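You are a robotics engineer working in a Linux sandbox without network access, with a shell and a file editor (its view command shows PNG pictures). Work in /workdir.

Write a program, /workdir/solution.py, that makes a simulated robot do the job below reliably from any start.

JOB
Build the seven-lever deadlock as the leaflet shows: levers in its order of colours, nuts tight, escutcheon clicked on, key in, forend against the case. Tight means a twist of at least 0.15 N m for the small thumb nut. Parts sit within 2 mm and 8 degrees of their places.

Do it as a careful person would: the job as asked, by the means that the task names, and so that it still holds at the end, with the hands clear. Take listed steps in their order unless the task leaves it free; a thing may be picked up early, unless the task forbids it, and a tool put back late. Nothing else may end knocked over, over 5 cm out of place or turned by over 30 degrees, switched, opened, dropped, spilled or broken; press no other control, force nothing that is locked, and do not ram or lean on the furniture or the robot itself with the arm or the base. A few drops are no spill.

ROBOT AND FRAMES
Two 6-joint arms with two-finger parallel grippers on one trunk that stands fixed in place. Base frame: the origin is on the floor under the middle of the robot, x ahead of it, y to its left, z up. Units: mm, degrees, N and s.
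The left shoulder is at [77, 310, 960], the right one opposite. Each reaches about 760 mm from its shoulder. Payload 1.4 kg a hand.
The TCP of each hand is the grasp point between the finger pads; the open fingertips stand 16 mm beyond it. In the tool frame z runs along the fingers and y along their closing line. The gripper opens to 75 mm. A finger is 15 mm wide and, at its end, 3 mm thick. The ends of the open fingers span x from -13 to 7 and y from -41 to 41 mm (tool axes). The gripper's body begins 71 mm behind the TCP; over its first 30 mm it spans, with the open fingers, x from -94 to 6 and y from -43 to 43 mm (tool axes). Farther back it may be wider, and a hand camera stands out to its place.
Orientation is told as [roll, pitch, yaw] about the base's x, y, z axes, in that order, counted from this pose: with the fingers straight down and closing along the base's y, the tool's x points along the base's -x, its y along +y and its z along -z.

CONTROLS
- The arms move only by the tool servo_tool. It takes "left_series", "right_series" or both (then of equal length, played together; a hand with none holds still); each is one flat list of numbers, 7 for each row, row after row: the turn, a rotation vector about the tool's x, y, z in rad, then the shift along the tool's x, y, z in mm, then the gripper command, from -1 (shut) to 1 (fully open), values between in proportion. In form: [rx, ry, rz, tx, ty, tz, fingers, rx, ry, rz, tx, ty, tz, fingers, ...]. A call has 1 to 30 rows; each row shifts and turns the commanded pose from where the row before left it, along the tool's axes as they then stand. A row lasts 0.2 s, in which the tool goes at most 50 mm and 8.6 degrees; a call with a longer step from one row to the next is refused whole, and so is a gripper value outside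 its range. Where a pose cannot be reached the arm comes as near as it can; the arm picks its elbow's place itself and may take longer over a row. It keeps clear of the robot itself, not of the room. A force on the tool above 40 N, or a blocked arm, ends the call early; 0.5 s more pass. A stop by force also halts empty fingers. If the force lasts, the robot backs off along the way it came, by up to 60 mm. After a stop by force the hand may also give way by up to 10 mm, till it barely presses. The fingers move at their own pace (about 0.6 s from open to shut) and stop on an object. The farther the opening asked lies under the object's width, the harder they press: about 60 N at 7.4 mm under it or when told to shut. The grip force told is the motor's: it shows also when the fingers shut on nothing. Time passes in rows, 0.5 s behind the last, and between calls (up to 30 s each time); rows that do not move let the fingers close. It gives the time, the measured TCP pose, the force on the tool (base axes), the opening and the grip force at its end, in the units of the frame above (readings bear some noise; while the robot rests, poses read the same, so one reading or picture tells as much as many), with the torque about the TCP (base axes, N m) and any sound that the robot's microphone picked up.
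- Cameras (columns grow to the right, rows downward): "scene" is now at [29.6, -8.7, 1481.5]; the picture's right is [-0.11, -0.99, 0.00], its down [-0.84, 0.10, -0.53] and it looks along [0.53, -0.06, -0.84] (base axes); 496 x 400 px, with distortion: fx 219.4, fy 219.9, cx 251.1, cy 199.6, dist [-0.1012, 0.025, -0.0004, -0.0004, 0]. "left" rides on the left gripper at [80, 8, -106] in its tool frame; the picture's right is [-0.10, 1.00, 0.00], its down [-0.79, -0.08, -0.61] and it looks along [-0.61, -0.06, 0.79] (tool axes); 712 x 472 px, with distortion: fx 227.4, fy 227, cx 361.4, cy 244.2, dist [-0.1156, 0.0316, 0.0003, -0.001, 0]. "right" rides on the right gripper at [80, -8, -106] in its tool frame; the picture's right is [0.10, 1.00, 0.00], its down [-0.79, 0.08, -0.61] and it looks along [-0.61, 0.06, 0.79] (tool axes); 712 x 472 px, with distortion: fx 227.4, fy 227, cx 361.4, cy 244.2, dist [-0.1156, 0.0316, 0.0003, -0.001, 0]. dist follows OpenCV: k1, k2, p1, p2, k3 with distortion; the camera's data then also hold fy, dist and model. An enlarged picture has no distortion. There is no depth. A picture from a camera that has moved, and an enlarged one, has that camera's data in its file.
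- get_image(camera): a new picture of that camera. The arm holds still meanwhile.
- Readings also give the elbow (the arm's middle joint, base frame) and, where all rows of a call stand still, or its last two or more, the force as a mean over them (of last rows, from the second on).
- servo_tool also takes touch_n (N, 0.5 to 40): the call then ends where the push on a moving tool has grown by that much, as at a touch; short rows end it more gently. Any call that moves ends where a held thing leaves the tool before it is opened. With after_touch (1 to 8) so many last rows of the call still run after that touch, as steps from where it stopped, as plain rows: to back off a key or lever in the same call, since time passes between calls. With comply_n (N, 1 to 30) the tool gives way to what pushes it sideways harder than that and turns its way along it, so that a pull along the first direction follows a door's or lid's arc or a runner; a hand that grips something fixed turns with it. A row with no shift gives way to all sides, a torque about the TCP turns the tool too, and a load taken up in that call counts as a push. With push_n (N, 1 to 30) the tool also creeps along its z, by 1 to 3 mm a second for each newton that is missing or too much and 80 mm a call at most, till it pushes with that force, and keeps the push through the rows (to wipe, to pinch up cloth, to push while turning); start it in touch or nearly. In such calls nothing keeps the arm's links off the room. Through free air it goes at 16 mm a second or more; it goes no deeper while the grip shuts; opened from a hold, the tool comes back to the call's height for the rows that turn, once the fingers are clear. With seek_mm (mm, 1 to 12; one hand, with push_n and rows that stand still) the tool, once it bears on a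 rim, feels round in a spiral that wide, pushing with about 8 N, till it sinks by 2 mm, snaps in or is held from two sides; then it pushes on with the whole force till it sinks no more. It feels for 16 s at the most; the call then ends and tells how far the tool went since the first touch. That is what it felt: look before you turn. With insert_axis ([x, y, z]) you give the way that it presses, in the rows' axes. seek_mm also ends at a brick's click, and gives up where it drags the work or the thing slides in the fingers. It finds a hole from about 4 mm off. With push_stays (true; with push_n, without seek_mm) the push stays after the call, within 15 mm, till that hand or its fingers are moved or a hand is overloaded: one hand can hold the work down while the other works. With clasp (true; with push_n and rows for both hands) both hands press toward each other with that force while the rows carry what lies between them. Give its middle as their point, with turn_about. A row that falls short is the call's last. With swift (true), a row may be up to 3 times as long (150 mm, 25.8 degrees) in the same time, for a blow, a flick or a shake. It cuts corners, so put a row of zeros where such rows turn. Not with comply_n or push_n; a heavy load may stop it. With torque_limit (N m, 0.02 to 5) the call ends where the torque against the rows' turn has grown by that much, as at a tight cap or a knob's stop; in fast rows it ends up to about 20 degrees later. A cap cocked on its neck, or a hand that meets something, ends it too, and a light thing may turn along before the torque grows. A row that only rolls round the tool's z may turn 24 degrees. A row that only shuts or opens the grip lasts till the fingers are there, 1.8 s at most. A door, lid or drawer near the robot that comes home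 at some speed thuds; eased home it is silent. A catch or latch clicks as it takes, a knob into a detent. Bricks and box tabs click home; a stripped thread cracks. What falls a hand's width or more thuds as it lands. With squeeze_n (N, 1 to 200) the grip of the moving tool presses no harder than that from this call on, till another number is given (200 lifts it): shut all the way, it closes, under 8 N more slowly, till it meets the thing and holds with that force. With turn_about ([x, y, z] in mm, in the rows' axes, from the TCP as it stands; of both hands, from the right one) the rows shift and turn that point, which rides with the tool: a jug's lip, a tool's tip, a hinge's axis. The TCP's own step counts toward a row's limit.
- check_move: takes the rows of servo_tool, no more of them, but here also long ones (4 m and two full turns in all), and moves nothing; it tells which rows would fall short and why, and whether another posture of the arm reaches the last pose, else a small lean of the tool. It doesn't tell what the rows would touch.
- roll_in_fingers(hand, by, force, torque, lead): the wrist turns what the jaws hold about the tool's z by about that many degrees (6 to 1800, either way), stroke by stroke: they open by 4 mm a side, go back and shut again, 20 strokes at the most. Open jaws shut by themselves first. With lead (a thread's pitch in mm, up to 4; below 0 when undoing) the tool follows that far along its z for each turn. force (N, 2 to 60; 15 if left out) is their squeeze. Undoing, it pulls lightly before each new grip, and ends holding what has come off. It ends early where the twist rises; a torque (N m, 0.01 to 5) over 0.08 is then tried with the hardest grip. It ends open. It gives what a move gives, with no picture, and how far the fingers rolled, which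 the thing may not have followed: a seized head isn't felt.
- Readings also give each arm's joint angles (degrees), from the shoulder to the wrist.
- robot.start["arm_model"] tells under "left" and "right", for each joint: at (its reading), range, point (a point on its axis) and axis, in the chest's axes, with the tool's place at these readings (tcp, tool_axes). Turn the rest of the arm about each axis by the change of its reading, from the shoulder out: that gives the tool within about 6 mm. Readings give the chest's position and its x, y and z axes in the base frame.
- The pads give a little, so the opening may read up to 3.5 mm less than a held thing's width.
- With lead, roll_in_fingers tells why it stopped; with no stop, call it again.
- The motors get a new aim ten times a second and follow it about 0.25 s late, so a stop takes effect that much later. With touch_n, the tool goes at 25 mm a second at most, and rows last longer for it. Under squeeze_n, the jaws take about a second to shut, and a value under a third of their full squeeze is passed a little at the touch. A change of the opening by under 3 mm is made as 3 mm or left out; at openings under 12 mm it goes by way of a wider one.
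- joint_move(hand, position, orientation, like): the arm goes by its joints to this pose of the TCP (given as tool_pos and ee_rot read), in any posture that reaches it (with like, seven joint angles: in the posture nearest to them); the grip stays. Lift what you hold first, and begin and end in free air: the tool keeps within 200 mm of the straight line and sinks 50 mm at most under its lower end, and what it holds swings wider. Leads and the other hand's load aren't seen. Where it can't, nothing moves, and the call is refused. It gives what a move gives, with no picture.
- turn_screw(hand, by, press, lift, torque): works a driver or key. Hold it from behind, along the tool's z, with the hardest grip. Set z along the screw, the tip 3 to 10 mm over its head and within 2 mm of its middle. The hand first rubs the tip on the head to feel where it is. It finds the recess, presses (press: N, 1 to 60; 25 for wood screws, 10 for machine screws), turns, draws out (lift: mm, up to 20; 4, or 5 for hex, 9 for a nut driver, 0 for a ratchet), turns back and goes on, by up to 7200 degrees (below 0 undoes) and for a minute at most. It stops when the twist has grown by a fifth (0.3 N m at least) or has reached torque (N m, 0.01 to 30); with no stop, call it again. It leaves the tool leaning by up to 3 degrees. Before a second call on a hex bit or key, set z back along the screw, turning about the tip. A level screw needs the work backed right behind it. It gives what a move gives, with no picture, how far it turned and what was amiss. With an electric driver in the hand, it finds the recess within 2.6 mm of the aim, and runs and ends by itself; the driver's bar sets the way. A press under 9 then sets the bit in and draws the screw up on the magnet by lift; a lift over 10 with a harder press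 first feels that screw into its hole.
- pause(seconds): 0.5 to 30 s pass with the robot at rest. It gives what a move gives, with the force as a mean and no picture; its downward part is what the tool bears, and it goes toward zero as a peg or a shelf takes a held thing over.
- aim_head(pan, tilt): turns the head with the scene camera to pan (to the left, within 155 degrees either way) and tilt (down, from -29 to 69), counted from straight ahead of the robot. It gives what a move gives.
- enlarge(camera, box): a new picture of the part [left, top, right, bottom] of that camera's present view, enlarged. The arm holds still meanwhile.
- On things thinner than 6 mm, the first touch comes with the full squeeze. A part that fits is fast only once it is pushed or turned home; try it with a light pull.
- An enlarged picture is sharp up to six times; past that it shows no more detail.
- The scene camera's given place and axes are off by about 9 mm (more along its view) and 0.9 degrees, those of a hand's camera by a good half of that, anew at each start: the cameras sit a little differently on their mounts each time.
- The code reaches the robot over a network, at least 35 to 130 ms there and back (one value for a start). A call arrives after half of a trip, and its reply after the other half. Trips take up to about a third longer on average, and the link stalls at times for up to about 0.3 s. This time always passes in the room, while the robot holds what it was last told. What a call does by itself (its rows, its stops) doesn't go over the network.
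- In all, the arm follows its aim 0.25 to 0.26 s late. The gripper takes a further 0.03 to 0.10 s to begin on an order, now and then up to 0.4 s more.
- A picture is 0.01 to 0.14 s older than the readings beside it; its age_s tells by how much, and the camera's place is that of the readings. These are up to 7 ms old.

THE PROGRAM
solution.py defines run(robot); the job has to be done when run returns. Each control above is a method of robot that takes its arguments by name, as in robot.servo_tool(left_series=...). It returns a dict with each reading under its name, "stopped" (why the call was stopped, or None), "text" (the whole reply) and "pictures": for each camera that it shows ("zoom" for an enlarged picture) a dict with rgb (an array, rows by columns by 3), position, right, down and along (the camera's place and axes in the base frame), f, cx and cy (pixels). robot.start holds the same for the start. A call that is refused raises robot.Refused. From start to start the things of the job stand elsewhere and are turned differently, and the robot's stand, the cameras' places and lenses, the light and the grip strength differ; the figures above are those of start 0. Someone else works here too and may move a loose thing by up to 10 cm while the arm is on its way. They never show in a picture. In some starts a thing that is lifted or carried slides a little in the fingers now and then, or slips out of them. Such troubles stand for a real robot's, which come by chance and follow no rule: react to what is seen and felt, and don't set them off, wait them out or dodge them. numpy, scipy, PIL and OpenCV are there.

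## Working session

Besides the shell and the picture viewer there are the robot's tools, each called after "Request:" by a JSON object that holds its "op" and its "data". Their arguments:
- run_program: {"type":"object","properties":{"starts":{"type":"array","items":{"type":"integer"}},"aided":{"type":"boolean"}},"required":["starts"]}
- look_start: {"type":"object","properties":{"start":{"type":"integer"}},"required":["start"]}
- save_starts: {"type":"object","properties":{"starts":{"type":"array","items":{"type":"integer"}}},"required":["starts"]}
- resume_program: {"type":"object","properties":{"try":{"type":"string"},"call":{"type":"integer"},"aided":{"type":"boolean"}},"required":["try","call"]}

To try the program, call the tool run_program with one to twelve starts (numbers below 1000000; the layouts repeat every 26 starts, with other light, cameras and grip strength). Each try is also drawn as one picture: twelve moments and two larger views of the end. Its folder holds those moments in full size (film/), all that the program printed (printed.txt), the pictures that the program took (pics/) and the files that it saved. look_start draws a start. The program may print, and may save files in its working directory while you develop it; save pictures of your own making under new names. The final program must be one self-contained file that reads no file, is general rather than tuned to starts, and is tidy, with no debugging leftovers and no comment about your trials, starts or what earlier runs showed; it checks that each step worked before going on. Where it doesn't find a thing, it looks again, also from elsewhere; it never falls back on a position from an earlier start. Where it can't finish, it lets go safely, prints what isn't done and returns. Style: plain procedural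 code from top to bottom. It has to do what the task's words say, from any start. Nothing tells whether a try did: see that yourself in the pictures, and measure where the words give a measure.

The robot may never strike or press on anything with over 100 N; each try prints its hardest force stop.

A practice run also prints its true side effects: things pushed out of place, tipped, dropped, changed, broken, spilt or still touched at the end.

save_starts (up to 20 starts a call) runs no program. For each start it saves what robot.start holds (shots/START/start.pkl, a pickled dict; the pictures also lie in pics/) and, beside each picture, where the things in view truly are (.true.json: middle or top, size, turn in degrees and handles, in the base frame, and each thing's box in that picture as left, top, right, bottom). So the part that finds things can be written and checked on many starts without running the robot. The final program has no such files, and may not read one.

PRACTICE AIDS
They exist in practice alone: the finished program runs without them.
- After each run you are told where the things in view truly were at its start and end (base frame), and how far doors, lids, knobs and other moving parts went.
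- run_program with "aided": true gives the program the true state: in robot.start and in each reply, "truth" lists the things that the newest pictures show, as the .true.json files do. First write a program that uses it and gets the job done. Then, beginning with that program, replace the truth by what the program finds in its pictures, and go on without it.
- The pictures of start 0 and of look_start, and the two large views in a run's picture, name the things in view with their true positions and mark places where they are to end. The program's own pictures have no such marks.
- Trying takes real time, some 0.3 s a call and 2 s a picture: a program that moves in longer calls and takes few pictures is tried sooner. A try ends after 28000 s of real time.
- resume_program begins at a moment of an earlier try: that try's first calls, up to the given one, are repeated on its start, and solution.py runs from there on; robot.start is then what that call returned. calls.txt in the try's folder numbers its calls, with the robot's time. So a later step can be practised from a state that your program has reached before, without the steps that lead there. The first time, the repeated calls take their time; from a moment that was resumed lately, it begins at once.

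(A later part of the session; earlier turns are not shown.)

```bash
cd /workdir/dev; cat look.py; cat harness.py
```

```text
from scipy.optimize import least_squares, linear_sum_assignment
from plan import *

# ---------------------------------------------------------------- finding things
# A thing has a kind, a pose, a shape, and a stand (a shape in its frame) while it rests on one.
TOP = flat(500, -10, TABLE)
TOP_HALF = (330, 570)
FINGER_REACH = 1.3    # mm by which the fingers reach beyond their fitted outline
KIT = {"case": 1, "key": 1, "forend": 1, "cover": 1, "slide": 1, "lever": 7, "guide": 1, "escutcheon": 1, "nut": 2}


def stitch(pics, f):
    """Joins enlarged pictures of one camera into one."""
    low = np.min([-np.array([p["cx"], p["cy"]]) / p["f"] for p in pics], 0) * f
    high = np.max([(np.array(p["rgb"].shape[1::-1]) - (p["cx"], p["cy"])) / p["f"] for p in pics], 0) * f
    size = tuple(int(n) for n in high - low)
    total, weight = np.zeros((*size[::-1], 3), np.float32), np.zeros(size[::-1], np.float32)
    for p in pics:
        k = f / p["f"]
        M = np.array([[k, 0, -k * p["cx"] - low[0]], [0, k, -k * p["cy"] - low[1]]])
        fade = np.outer(*[np.minimum(np.arange(n), np.arange(n)[::-1]).clip(0, 20) for n in p["rgb"].shape[:2]])
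        fade = cv2.warpAffine(fade.astype(np.float32), M, size) + 1e-4
        total += fade[..., None] * cv2.warpAffine(p["rgb"], M, size, flags=cv2.INTER_CUBIC, borderMode=cv2.BORDER_REPLICATE)
        weight += fade
    return {**pics[0], "rgb": (total / weight[..., None]).round().astype(np.uint8), "f": f, "cx": -low[0], "cy": -low[1]}


def top_view():
    """The whole work top in one sharp view from the scene camera."""
    lens = S.lenses["scene"]
    rim = apply(TOP, [(x * TOP_HALF[0], y * TOP_HALF[1], z) for x in (-1, 1) for y in (-1, 0, 1) for z in (0, 40)])
    uv = np.clip(lens_pixels("scene", apply(inv(S.head), rim)), 0, lens["size"])
    tile = lens["size"] * max(lens["f"] / 1250, 1 / 6)
    low, high = uv.min(0), uv.max(0) - tile
    xs, ys = (np.linspace(a, b, int(np.ceil((b - a) / t / 0.92)) + 1) for a, b, t in zip(low, high, tile))
    pics = [enlarge("scene", np.array([x, y]), np.array([x, y]) + tile) for y in ys for x in xs]
    return {**make_view(stitch(pics, 1300.0)), "pose": S.head, "name": "scene"}


def lay_flat(C, thing, T, z):
    """The level pose at height z that shows to the camera at C as T (camera frame) does."""
    W = C @ T
    mid = corners(looks(thing), np.eye(4)).mean(0) * (thing.kind != "leaflet")
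    origin, seen = C[:3, 3], apply(W, mid)
    level = pose(R=W[:3, :3]) if thing.kind == "leaflet" else flat(yaw=yaw_of(W))
    return shifted(level, origin + (seen - origin) * (z + mid[2] - origin[2]) / (seen[2] - origin[2]) - apply(level, mid))


def face_colour(view, T, spots):
    """The median log colour at spots of a face with pose T (camera frame)."""
    uv = np.clip(np.round(pixels(view, apply(T, spots))).astype(int), 0, view["size"] - 1)
    return np.log(np.median(view["rgb"][uv[:, 1], uv[:, 0]], 0) + 8.0)


def lever_colour(view, lever):
    """A lever's colour in a view of the scene camera, from the part of it that the robot does not hide."""
    spots = np.array([(x, y, LEVER) for x in (-18, -15, -12, -8, -4, 0, 24, 27) for y in (-5, -2, 2, 5)])
    C = inv(view["pose"])
    shown = ~hidden(apply(C, apply(lever.pose, spots) - (6, 0, 0)), apply(C, ROBOT["quads"]))
    return face_colour(view, C @ lever.pose, spots[shown] if shown.any() else spots[:4])


def colour_gaps(some, others):
    d = np.array(some)[:, None] - np.array(others)
    light = d.mean(2, keepdims=True)
    return ((d - light) ** 2).sum(2) + 0.2 * light[..., 0] ** 2


def overlap(a, b):
    """Whether two things would take the same room on the top."""
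    hulls = [cv2.convexHull(corners(t.shape, t.pose)[:, :2].astype(np.float32)) for t in (a, b)]
    return cv2.intersectConvexConvex(*hulls)[0] > 0.25 * min(cv2.contourArea(h) for h in hulls)


def sightings(view, kind, height, on_stand, centre, half, count):
    """Things of a kind that may be in the view at that height, within half of centre, each with its score."""
    C = inv(view["pose"])
    yaw, turn = (0, 0) if kind == "nut" else (-90, 30) if kind == "case" else (-90, 90) if on_stand and kind != "lever" else (0, 180)
    mark = placed(MARKS[kind] if on_stand or kind not in STANDS else SHAPES[kind], flat(yaw=yaw))
    found = []
    for guess in scan(view, mark, C @ flat(*centre[:2], height), half, turn, count=count):
        thing = SimpleNamespace(kind=kind, shape=SHAPES[kind], stand=STANDS[kind][1] if on_stand else None, built=kind == "case", sure=False)
        shape = thing.stand if on_stand and kind == "cover" else looks(thing)
        thing.seen, thing.score = search(view, shape, guess @ flat(yaw=yaw), 4, 0, (0.7, 0.7, 3, 5, 5, 6), apply(C, ROBOT["quads"]), 1)
        thing.pose = lay_flat(view["pose"], thing, thing.seen, height)
        found.append(thing)
    return found


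def first_places(view, kind, centre, half, count):
    """Sightings of things that lie as they were laid out."""
    return sightings(view, kind, TABLE + STANDS.get(kind, (0,))[0], kind in STANDS, centre, half, count)


def pick_out(view, found, count, known):
    """The best of the sightings that are neither hidden by known things nor in their place."""
    chosen = []
    for thing in sorted(found, key=lambda t: -t.score):
        if len(chosen) == count or thing.score < 0.5:
            break
        middle = apply(thing.seen, corners(thing.shape, np.eye(4)).mean(0, keepdims=True))
        behind = thing.kind != "case" and hidden(middle, screens(view, known + chosen))[0]
        if not behind and not any(overlap(thing, other) for other in known + chosen if other.kind != "leaflet"):
            chosen.append(thing)
    return chosen


def screens(view, things, side=None):
    """The faces of the things, and of that hand's fingers, in the view's frame."""
    quads = [ROBOT["quads"]] + [apply(t.pose, looks(t)["quads"]) for t in things]
    if side:
        quads.append(apply(hand(side), fingers(S.now[side + "_opening"])["quads"]))
    return apply(inv(view["pose"]), np.concatenate(quads))


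def survey():
    """Finds the leaflet, the case and all parts."""
    view = top_view()
    for kind, count in KIT.items():
        found = first_places(view, kind, TOP[:3, 3], TOP_HALF, 10 + 3 * count)
        S.things += pick_out(view, found, count, S.things)
    return view


def find_sheet(view):
    """The pose (camera frame) and score of the bright four-cornered sheet that has the leaflet's panels."""
    grey = cv2.GaussianBlur(view["rgb"].min(2), (0, 0), 0.7)
    K = np.array([[view["f"], 0, view["c"][0]], [0, view["f"], view["c"][1]], [0, 0, 1]])
    fits = [(np.eye(4), 0.0)]
    for level in range(60, 250, 8):
        for contour in cv2.findContours(np.uint8(grey > level), cv2.RETR_EXTERNAL, cv2.CHAIN_APPROX_SIMPLE)[0]:
            hull = cv2.convexHull(contour, clockwise=True)
            quad = cv2.approxPolyDP(hull, 0.02 * cv2.arcLength(hull, True), True)[:, 0].astype(float)
            if len(quad) == 4 and cv2.contourArea(hull) > 0.04 * view["f"] ** 2:
                quad = np.roll(quad, -np.argmax(quad[:, 1] - quad[:, 0]), 0)
                _, turn, shift = cv2.solvePnP(np.c_[SHEET, np.zeros(4)], quad, K, None, flags=cv2.SOLVEPNP_SQPNP)
                T = pose(shift.ravel(), rot(np.degrees(turn.ravel())))
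                fits.append(refine(view, SHAPES["leaflet"], T, T, (5, 5, 5, 20, 20, 30), reaches=(3, 2, 1.5, 1)))
    return max(fits, key=lambda fit: fit[1])


def read_leaflet():
    """Finds the leaflet, and gives the colours that it shows for the seven levers, first to last."""
    region = [(x, y, z) for x in (450, 1050) for y in (-480, 480) for z in (TABLE, TABLE + 320)]
    for least in (0.3, 0.5):
        view = look("scene", np.array(region))
        T, score = find_sheet(view)
        if score < least:
            return None
        region = corners(SHAPES["leaflet"], view["pose"] @ T, 25)
    leaflet = SimpleNamespace(kind="leaflet", shape=SHAPES["leaflet"], stand=None, built=False, seen=T)
    leaflet.pose = lay_flat(view["pose"], leaflet, T, TABLE)
    S.things.append(leaflet)
    lever = np.array([(32.5 + k, 51.5 - 0.33 * k + d, 0) for k in range(-4, 3) for d in (-1, 0, 1)])
    return [face_colour(view, T, lever + (PANEL_X + PANEL_W * (k % 6), PANEL_Y + PANEL_H * (2 - k // 6), 0)) for k in range(2, 9)]


def find_fingers(side):
    """Finds where the hand's camera sits, from its picture of the fingers."""
    arm = S.arms[side]
    poses = []
    for opening in (75, 45):
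        shape = fingers(set_jaws(side, opening))
        view = look(side, apply(hand(side), [(x, y, z) for x in (-35, 15) for y in (-58, 58) for z in (-25, 25)]))
        fits = [search(view, shape, inv(arm.mount) @ flat(z=z), 9, 0, (0.4, 0.4, 0.4, 4, 4, 4)) for z in (-5, 0, 5)]
        poses.append(max(fits, key=lambda fit: fit[1]))
    if min(score for _, score in poses) < 0.4:
        return False
    arm.mount = flat(z=-FINGER_REACH) @ inv(blend(poses[0][0], poses[1][0], 0.5))
    return True


def viewpoints(side, point, maps, distance=100.0):
    """Joint angles at which the hand's camera has the point in view from well above."""
    found = []
    for yaw in range(-120, 121, 20):
        for lean in (0, -20, -40):
            T = tool_pose(point, yaw, lean) @ flat(-15 + 0.7 * lean, 0, -distance)
            q = inverse(side, T)
            if joint_room(q) > 8 and hand_room(maps, T, 75, "wide") > 35:
                found.append(q)
    return found


def look_round(point, radius):
    """A hand camera's view of the top within radius of the point, or None where no hand can have one."""
    maps = height_maps()
    for distance in (1.2 * radius, 1.2 * radius + 60, 1.2 * radius + 120):
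        aim = np.array([np.clip(point[0], 250, 700), point[1], TABLE + 20])
        options = [(side, q) for side in SIGN for q in viewpoints(side, aim, maps, distance)]
        if options:
            cameras = [(forward(side, q) @ S.arms[side].mount)[:3, 3] for side, q in options]
            costs = [np.linalg.norm(C[:2] - (max(point[0], 230), point[1])) + 60 * (side != S.working) for C, (side, _) in zip(cameras, options)]
            side, q = options[int(np.argmin(costs))]
            S.arms[side].opening = 75.0
            travel(side, forward(side, q), 25)
            return look(side, corners(block(-radius, radius, -radius, radius, 0, 30), flat(*point[:2], TABLE)))
    return None


def adjust(sights, mounts, head):
    """Fits the joints' offsets, the cameras' poses and the landmarks' places to all sights of the landmarks."""
    marks = list({id(thing): thing for _, _, thing, _ in sights}.values())
    start = [t.pose for t in marks]

    def unpack(x):
        for k, (side, arm) in enumerate(S.arms.items()):
            arm.offset = arm.usual = x[9 * k:9 * k + 6]
            arm.mount = pose(R=rot(x[9 * k + 6:9 * k + 9])) @ mounts[side]
        S.head = head @ pose(x[21:24], rot(x[18:21]))
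        for thing, T, (dx, dy, yaw) in zip(marks, start, x[24:].reshape(-1, 3)):
            thing.pose = T @ flat(dx, dy, 0, yaw)

    def errors(x):
        unpack(x)
        out = [x[:24] / np.r_[np.tile([0.7] + [1.5] * 5 + [0.4] * 3, 2), [0.6] * 3, 5, 5, 9]]
        for name, q, thing, seen in sights:
            C = S.head if name == "scene" else forward(name, q + S.arms[name].offset) @ S.arms[name].mount
            a, b = (corners(looks(thing), T) for T in (seen, inv(C) @ thing.pose))
            miss = (a[:, :2] / a[:, 2:] - b[:, :2] / b[:, 2:]) * a[:, 2].mean() / 1.5
            out.append(miss.ravel() / (1 + (miss ** 2).mean() / 4) ** 0.25)
        return np.concatenate(out)

    fit = least_squares(errors, np.zeros(24 + 3 * len(marks)), method="lm")
    return errors(fit.x)


def calibration_tour(side):
    """Things to look at with a hand, each with the joint angles for it: the case from three sides, and parts far apart."""
    case, maps, tour = of_kind("case")[0], height_maps(), []
    options = viewpoints(side, apply(case.pose, (0, 0, 40)), maps)
    for _ in range(min(3, len(options))):
        tour.append((case, max(options, key=lambda q: min([np.linalg.norm(q - seen) for _, seen in tour], default=-abs(q[5])))))
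    parts = [(t, viewpoints(side, t.pose[:3, 3], maps)) for t in of_kind("lever", "key", "slide") if t.pose[1, 3] * SIGN[side] > -100]
    parts = [(t, min(options, key=lambda q: abs(q[5]))) for t, options in parts if options]
    for _ in range(min(2, len(parts))):
        tour.append(max(parts, key=lambda part: min([gap(part[0].pose, t.pose)[0] for t, _ in tour], default=0)))
    return tour


def match(shot):
    """The pose (camera frame) in which a shot's thing shows, or None."""
    side, thing = shot.side, shot.thing
    C = inv(forward(side, shot.q + S.arms[side].offset) @ S.arms[side].mount)
    tilts = [(0, 0, 0)] + [(a, b, 0) for a in (-4, 4) for b in (-4, 4)] * (thing.kind == "case")
    for tilt in tilts:
        for z in (0, -14, 14, -28, 28)[:5 if thing.kind == "case" else 3]:
            guess = C @ thing.pose @ pose((0, 0, z), rot(tilt))
            seen, score = search(shot.view, looks(thing), guess, 26 if thing.kind == "lever" else 50, 8, (3, 3, 3, 8, 8, 10), shot.hide, 2)
            if score > 0.52:
                return seen
    return None


def calibrate():
    """Looks at the case and some parts with each hand, to learn where the hands and the scene camera truly are."""
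    case = of_kind("case")[0]
    mounts, head = {side: arm.mount for side, arm in S.arms.items()}, S.head
    sights, unmatched = [("scene", None, case, case.seen)], []

    def add_sight(shot):
        seen = match(shot)
        note("sight", shot.side, shot.thing, seen is not None)
        if seen is not None:
            sights.extend([("scene", None, shot.thing, shot.thing.seen)] * (shot.thing is not case) + [(shot.side, shot.q, shot.thing, seen)])
            adjust(sights, mounts, head)
            for thing in S.things:
                if not any(thing is sight[2] for sight in sights):
                    thing.pose = lay_flat(S.head, thing, thing.seen, thing.pose[2, 3])
        return seen is not None

    for side in S.arms:
        for thing, q in calibration_tour(side):
            travel(side, forward(side, q), 35)
            view = look(side, corners(looks(thing), thing.pose, (45, 45, 0)))
            shot = SimpleNamespace(side=side, q=read_joints(side), thing=thing, view=view, hide=screens(view, [], side))
            if not add_sight(shot):
                unmatched.append(shot)
    for shot in unmatched:
        add_sight(shot)
    for side in S.arms:
        if sum(name == side for name, *_ in sights) < 2:
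            raise Stuck(f"the {side} hand's camera does not find the case")


def near(point, without=None):
    return [t for t in S.things if t is not without and t is not S.held and np.linalg.norm(t.pose[:2, 3] - point[:2]) < 170]


def place_hand(side, T):
    """Takes it that the hand truly is at T."""
    S.arms[side].offset = inverse(side, T) - read_joints(side)


def locate(side, thing):
    """Measures a loose thing's pose with a hand's camera; False where it is not there."""
    halves = (0, 180) if not thing.sure and thing.kind in ("guide", "escutcheon", "forend", "cover", "key") else (0,)
    for radius, turn, heights in ((9, 10, (0,)), (24, 20, (-7, 0, 7))):
        view = look(side, corners(looks(thing), thing.pose, (radius + 3, radius + 3, 0)))
        C, hide, spread = inv(view["pose"]), screens(view, near(thing.pose[:3, 3], thing), side), (0.5, 0.5, 4, 6, 6, 3)
        fits = [max((search(view, looks(thing), C @ thing.pose @ flat(z=z, yaw=yaw), radius, turn * (thing.kind != "nut"), spread, hide)
                     for z in heights), key=lambda fit: fit[1]) for yaw in halves]
        T, score = fits[int(fits[-1][1] > fits[0][1] + 0.1 * (thing.stand is not None))]
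        note("locate", thing, [f[1] for f in fits], inv(thing.pose) @ view["pose"] @ T)
        if score > (0.38 if thing.kind == "cover" else 0.45):
            break
    else:
        return False
    if thing.kind == "lever" and not thing.sure:
        shapes = [lever_shape(cut) for cut in range(len(BELLIES))]
        (T, _), thing.shape = max(((refine(view, s, T, T, spread, hide, (2.5, 1.5, 1)), s) for s in shapes), key=lambda fit: fit[0][1])
    W, z = view["pose"] @ T, thing.pose[2, 3]
    place_hand(side, shifted(hand(side), (0, 0, z - W[2, 3])))
    thing.pose, thing.sure = flat(W[0, 3], W[1, 3], z, yaw_of(W)), True
    return True


def search_views(last):
    """Views in which to look for a lost thing, each with the middle and half size of what it shows."""
    if last is not None:
        yield look_round(last, 60), last, 60
        park()
        yield top_view(), TOP[:3, 3], TOP_HALF
    spots = [np.array([x, y, TABLE]) for x in (230, 400, 570, 720) for y in range(-425, 426, 170)]
    for spot in spots if last is None else sorted(spots, key=lambda spot: np.linalg.norm(spot - last)):
        yield look_round(spot, 110), spot, 100


def find_missing():
    """Looks with the hands for the parts that the scene camera does not show."""
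    views = search_views(None)
    while missing := [kind for kind, count in KIT.items() if len(of_kind(kind)) < count]:
        view, centre, half = next(views, (None, None, None))
        if centre is None:
            raise Stuck(f"the {missing[0]} is nowhere to be seen")
        for kind in missing if view else ():
            S.things += pick_out(view, first_places(view, kind, centre, half, 10), KIT[kind] - len(of_kind(kind)), S.things)


def support(top, thing):
    """The height of what lies under a thing."""
    own = surface(thing.shape["quads"], 6.0) * (0.6, 0.6, 0)
    return thing.pose[2, 3] - headroom(top, apply(thing.pose, own))


def find_again(thing):
    """Looks for a thing that is not where it was: round that place, on the whole top, then everywhere from close by."""
    others, last = [t for t in S.things if t is not thing], thing.pose[:3, 3]
    stood = thing.stand is not None
    if stood:
        S.stands.append(placed(thing.stand, thing.pose))
        thing.stand = None
    top = height_maps(thing)["tight"]
    for view, centre, half in search_views(last):
        if view:
            found = [s for height in {TABLE, support(top, thing)} for s in sightings(view, thing.kind, height, False, centre, half, 12)]
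            found = [s for s in found if abs(support(top, s) - s.pose[2, 3]) < 3]
            found += first_places(view, thing.kind, centre, half, 12) if stood and thing.kind != "lever" else []
            for sighting in pick_out(view, found, 1, others):
                note("found again", thing, sighting.score, sighting.pose, inv(thing.pose) @ sighting.pose)
                thing.pose, thing.stand, thing.sure = sighting.pose, sighting.stand, False
                return
    raise Stuck(f"the {thing.kind} is nowhere to be seen")


def lock_shape():
    """The case with all that is built into it and shows, in the case's frame."""
    frame = inv(of_kind("case")[0].pose)
    return join(*[placed(t.shape, frame @ t.pose) for t in S.things if t.built and t.kind != "cover"])


def look_at_lock(side):
    """Finds where the hand truly is from a picture of the lock; gives the view, or None where the lock does not show."""
    case = of_kind("case")[0]
    points = corners(SHAPES["case"], case.pose, (4, -8, 0))
    if S.held:
        points = np.vstack([points, corners(S.held.shape, hand(side) @ S.in_hand, 6)])
    view = look(side, points)
    hide = screens(view, [t for t in near(case.pose[:3, 3]) if not t.built], side)
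    if S.held:
        hide = np.concatenate([hide, apply(inv(S.arms[side].mount) @ S.in_hand, looks(S.held)["quads"])])
    guess, shape, spread = inv(view["pose"]) @ case.pose, lock_shape(), (0.3, 0.3, 0.6, 4, 4, 3)
    T, score = max(refine(view, shape, guess, guess, spread, hide), search(view, shape, guess, 6, 0, spread, hide, 1), key=lambda fit: fit[1])
    for z in (0, -9, 9):
        if score < 0.42:
            T, score = max((T, score), search(view, shape, guess @ flat(z=z), 22, 3, (1.5, 1.5, 2, 6, 6, 6), hide), key=lambda fit: fit[1])
    note("lock", score, inv(guess) @ T)
    if score < 0.36:
        return None
    view["pose"] = case.pose @ inv(T)
    place_hand(side, view["pose"] @ inv(S.arms[side].mount))
    return view


def find_in_hand(side, view):
    """Measures how the held thing sits in the fingers, where it shows well enough."""
    mount, thing = S.arms[side].mount, S.held
    hide, guess = screens(view, near(hand(side)[:3, 3]), side), inv(mount) @ S.in_hand
    spread = (1.5, 1.5, 1.5 if thing.kind != "nut" else 0.01, 2, 2, 2)
    T, score = refine(view, looks(thing), guess, guess, spread, hide)
    other, better = search(view, looks(thing), guess, 4, 4 * (thing.kind != "nut"), spread, hide, 2)
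    if better > score + 0.03:
        T, score = other, better
    note("in hand", thing, score, inv(guess) @ T)
    if score > 0.35:
        S.in_hand = mount @ T
import sys,pickle,time,traceback,os,json; sys.path.insert(0,'/workdir/dev')
import numpy as np, cv2
import full as F
from full import S
np.set_printoptions(precision=1,suppress=True,linewidth=200)
H=dict(calls=0,n=0,view=None,depth=0); LOG=open('log.txt','w'); os.makedirs('v',exist_ok=True); T0=time.time()
def fmt(x):
    if isinstance(x,np.ndarray) and x.shape==(4,4): return f"[{x[0,3]:.1f} {x[1,3]:.1f} {x[2,3]:.1f}|{' '.join(f'{a:.1f}' for a in F.rotvec(x[:3,:3]))}]"
    if isinstance(x,(float,np.floating)): return f'{x:.2f}'
    if hasattr(x,'kind'): return x.kind
    if isinstance(x,(tuple,list)): return '('+' '.join(fmt(a) for a in x[:8])+')'
    if isinstance(x,dict): return '{}'
    return str(x)
def note(*a): print(f"{H['calls']} {S.now['time_s']:.0f}s v{H['n']}",*[fmt(x) for x in a],file=LOG,flush=True)
F.note=note
def overlay(view,shape,T,screens,im,col):
    X,al=F.edge_points(shape,*F.outline(view,shape,T,screens,step=4))
    if not len(X): return
    P,uv,n=F.project_edges(view,T,X,al); off,w=F.nearest_edges(view,uv,n,1.0)
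    for p,ww in zip(uv,w): cv2.circle(im,(int(p[0]*16),int(p[1]*16)),12,col if ww>0.3 else (255,0,0),-1,cv2.LINE_AA,4)
def flush():
    v=H['view']; H['view']=None
    if v is None: return
    im=(255*(v['rgb']/255.)**.7).astype(np.uint8)
    fits=v.get('fits',{})
    if v['name']=='scene' and v['size'][0]>1000:
        for t in S.things: overlay(v,t.shape,F.inv(v['pose'])@t.pose if t.kind!='leaflet' else t.seen,None,im,(0,255,255))
    else:
        for k,(sh,T,scr,s) in enumerate(fits.values()):
            overlay(v,sh,T,scr,im,[(0,255,255),(255,255,0),(255,0,255)][k%3]); cv2.putText(im,f'{s:.2f}',(80+50*k,14),0,.5,(255,255,0),1)
    cv2.imwrite(f"v/{v['n']}.jpg",im[...,::-1])
    pickle.dump({**{k:v[k] for k in('f','c','pose','name','hand','opening')},'png':cv2.imencode('.jpg',v['rgb'],[1,97])[1],'fits':[(len(sh['ends']),T,s) for sh,T,scr,s in fits.values()],'held':v['held']},open(f"v/{v['n']}.pkl",'wb'))
def viewer(f):
    def g(*a,**k):
        flush(); v=f(*a,**k); H['n']+=1; v['n']=H['n']; H['view']=v; s=v['name']
        v['hand']=F.hand(s) if s!='scene' else None; v['opening']=S.now.get(s+'_opening'); v['held']=S.held and S.held.kind; return v
    return g
F.look=viewer(F.look); F.top_view=viewer(F.top_view)
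_refine=F.refine
def refine(view,shape,T,prior,spread,screens=None,*a,**k):
    T,s=_refine(view,shape,T,prior,spread,screens,*a,**k); d=view.setdefault('fits',{}); key=len(shape['ends'])
    if key not in d or s>d[key][3]: d[key]=(shape,T,screens,s)
    return T,s
F.refine=refine
_command=F.command
def command(control,**a):
    H['calls']+=1; r=_command(control,**a)
    ex=[l for l in r['text'].split('\n') if not l.startswith(('left_','right_','chest','head','time','stops so far','stopped in')) and 'allow a turn' not in l and l.strip()]
    if r.get('stopped') or (ex and control not in('enlarge','get_image')): note('!',control,str(r.get('stopped'))[:110],' / '.join(ex)[:300])
    return r
F.command=command
def save(name):
    d={k:v for k,v in vars(S).items() if k!='robot'}; d['now']={k:v for k,v in S.now.items() if k not in('pictures','truth')}
    pickle.dump((d,H['calls'],H['n']),open(f"cp_{H['calls']}.pkl",'wb')); note('CHECKPOINT',name,f'real {time.time()-T0:.0f}')
def load(robot,path):
    d,H['calls'],H['n']=pickle.load(open(path,'rb')); vars(S).update(d); S.robot=robot; S.now.update(robot.start)
    for t in S.things:
        if t.kind!='lever': t.shape=F.SHAPES[t.kind]
def guard(f):
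    def run(robot):
        try: f(robot)
        except Exception: print(traceback.format_exc()[-900:]); LOG.write(traceback.format_exc())
        flush(); LOG.flush()
    return run
GL=[]
_glide=F.glide
def glide(side,goals,free=True,extra=0.0,**o):
    arm=S.arms[side]; q0=F.joints(side); a0=arm.aim.copy(); r=_glide(side,goals,free,extra,**o); q1=F.joints(side)
    with open('glide.txt','a') as f, np.printoptions(precision=2,floatmode='fixed',sign=' '):
        print(H['calls'],side[0],len(goals),'F' if free else 'C','q',q1.round(),'sag',arm.sag.round(1),'err',q1-goals[-1],'lag',arm.aim-F.read_joints(side),'mm',(F.hand(side)-F.forward(side,goals[-1]))[:3,3].round(1),'f',np.array(S.now[side+'_wrist_force']).round(0),file=f)
    return r
F.glide=glide
def photo(n=3,sides=('left','right'),dist=60):
    case=F.of_kind('case')[0]
    for side in sides:
        maps=F.height_maps(); opts=F.viewpoints(side,F.apply(case.pose,(0,0,40)),maps,dist); vis=[]
        for _ in range(min(n,len(opts))):
            sp=[min([np.linalg.norm(q-v) for v in vis],default=-abs(q[5])) for q in opts]; vis.append(opts[int(np.argmax(sp))])
            S.arms[side].opening=75; F.travel(side,F.forward(side,vis[-1]),20); F.look_at_lock(side)
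def nutyaw(): return [t["yaw"] for t in S.now.get("truth") or [] if "nut" in t["name"] and t["centre"][2] > 780]
F.nutyaw=nutyaw
```

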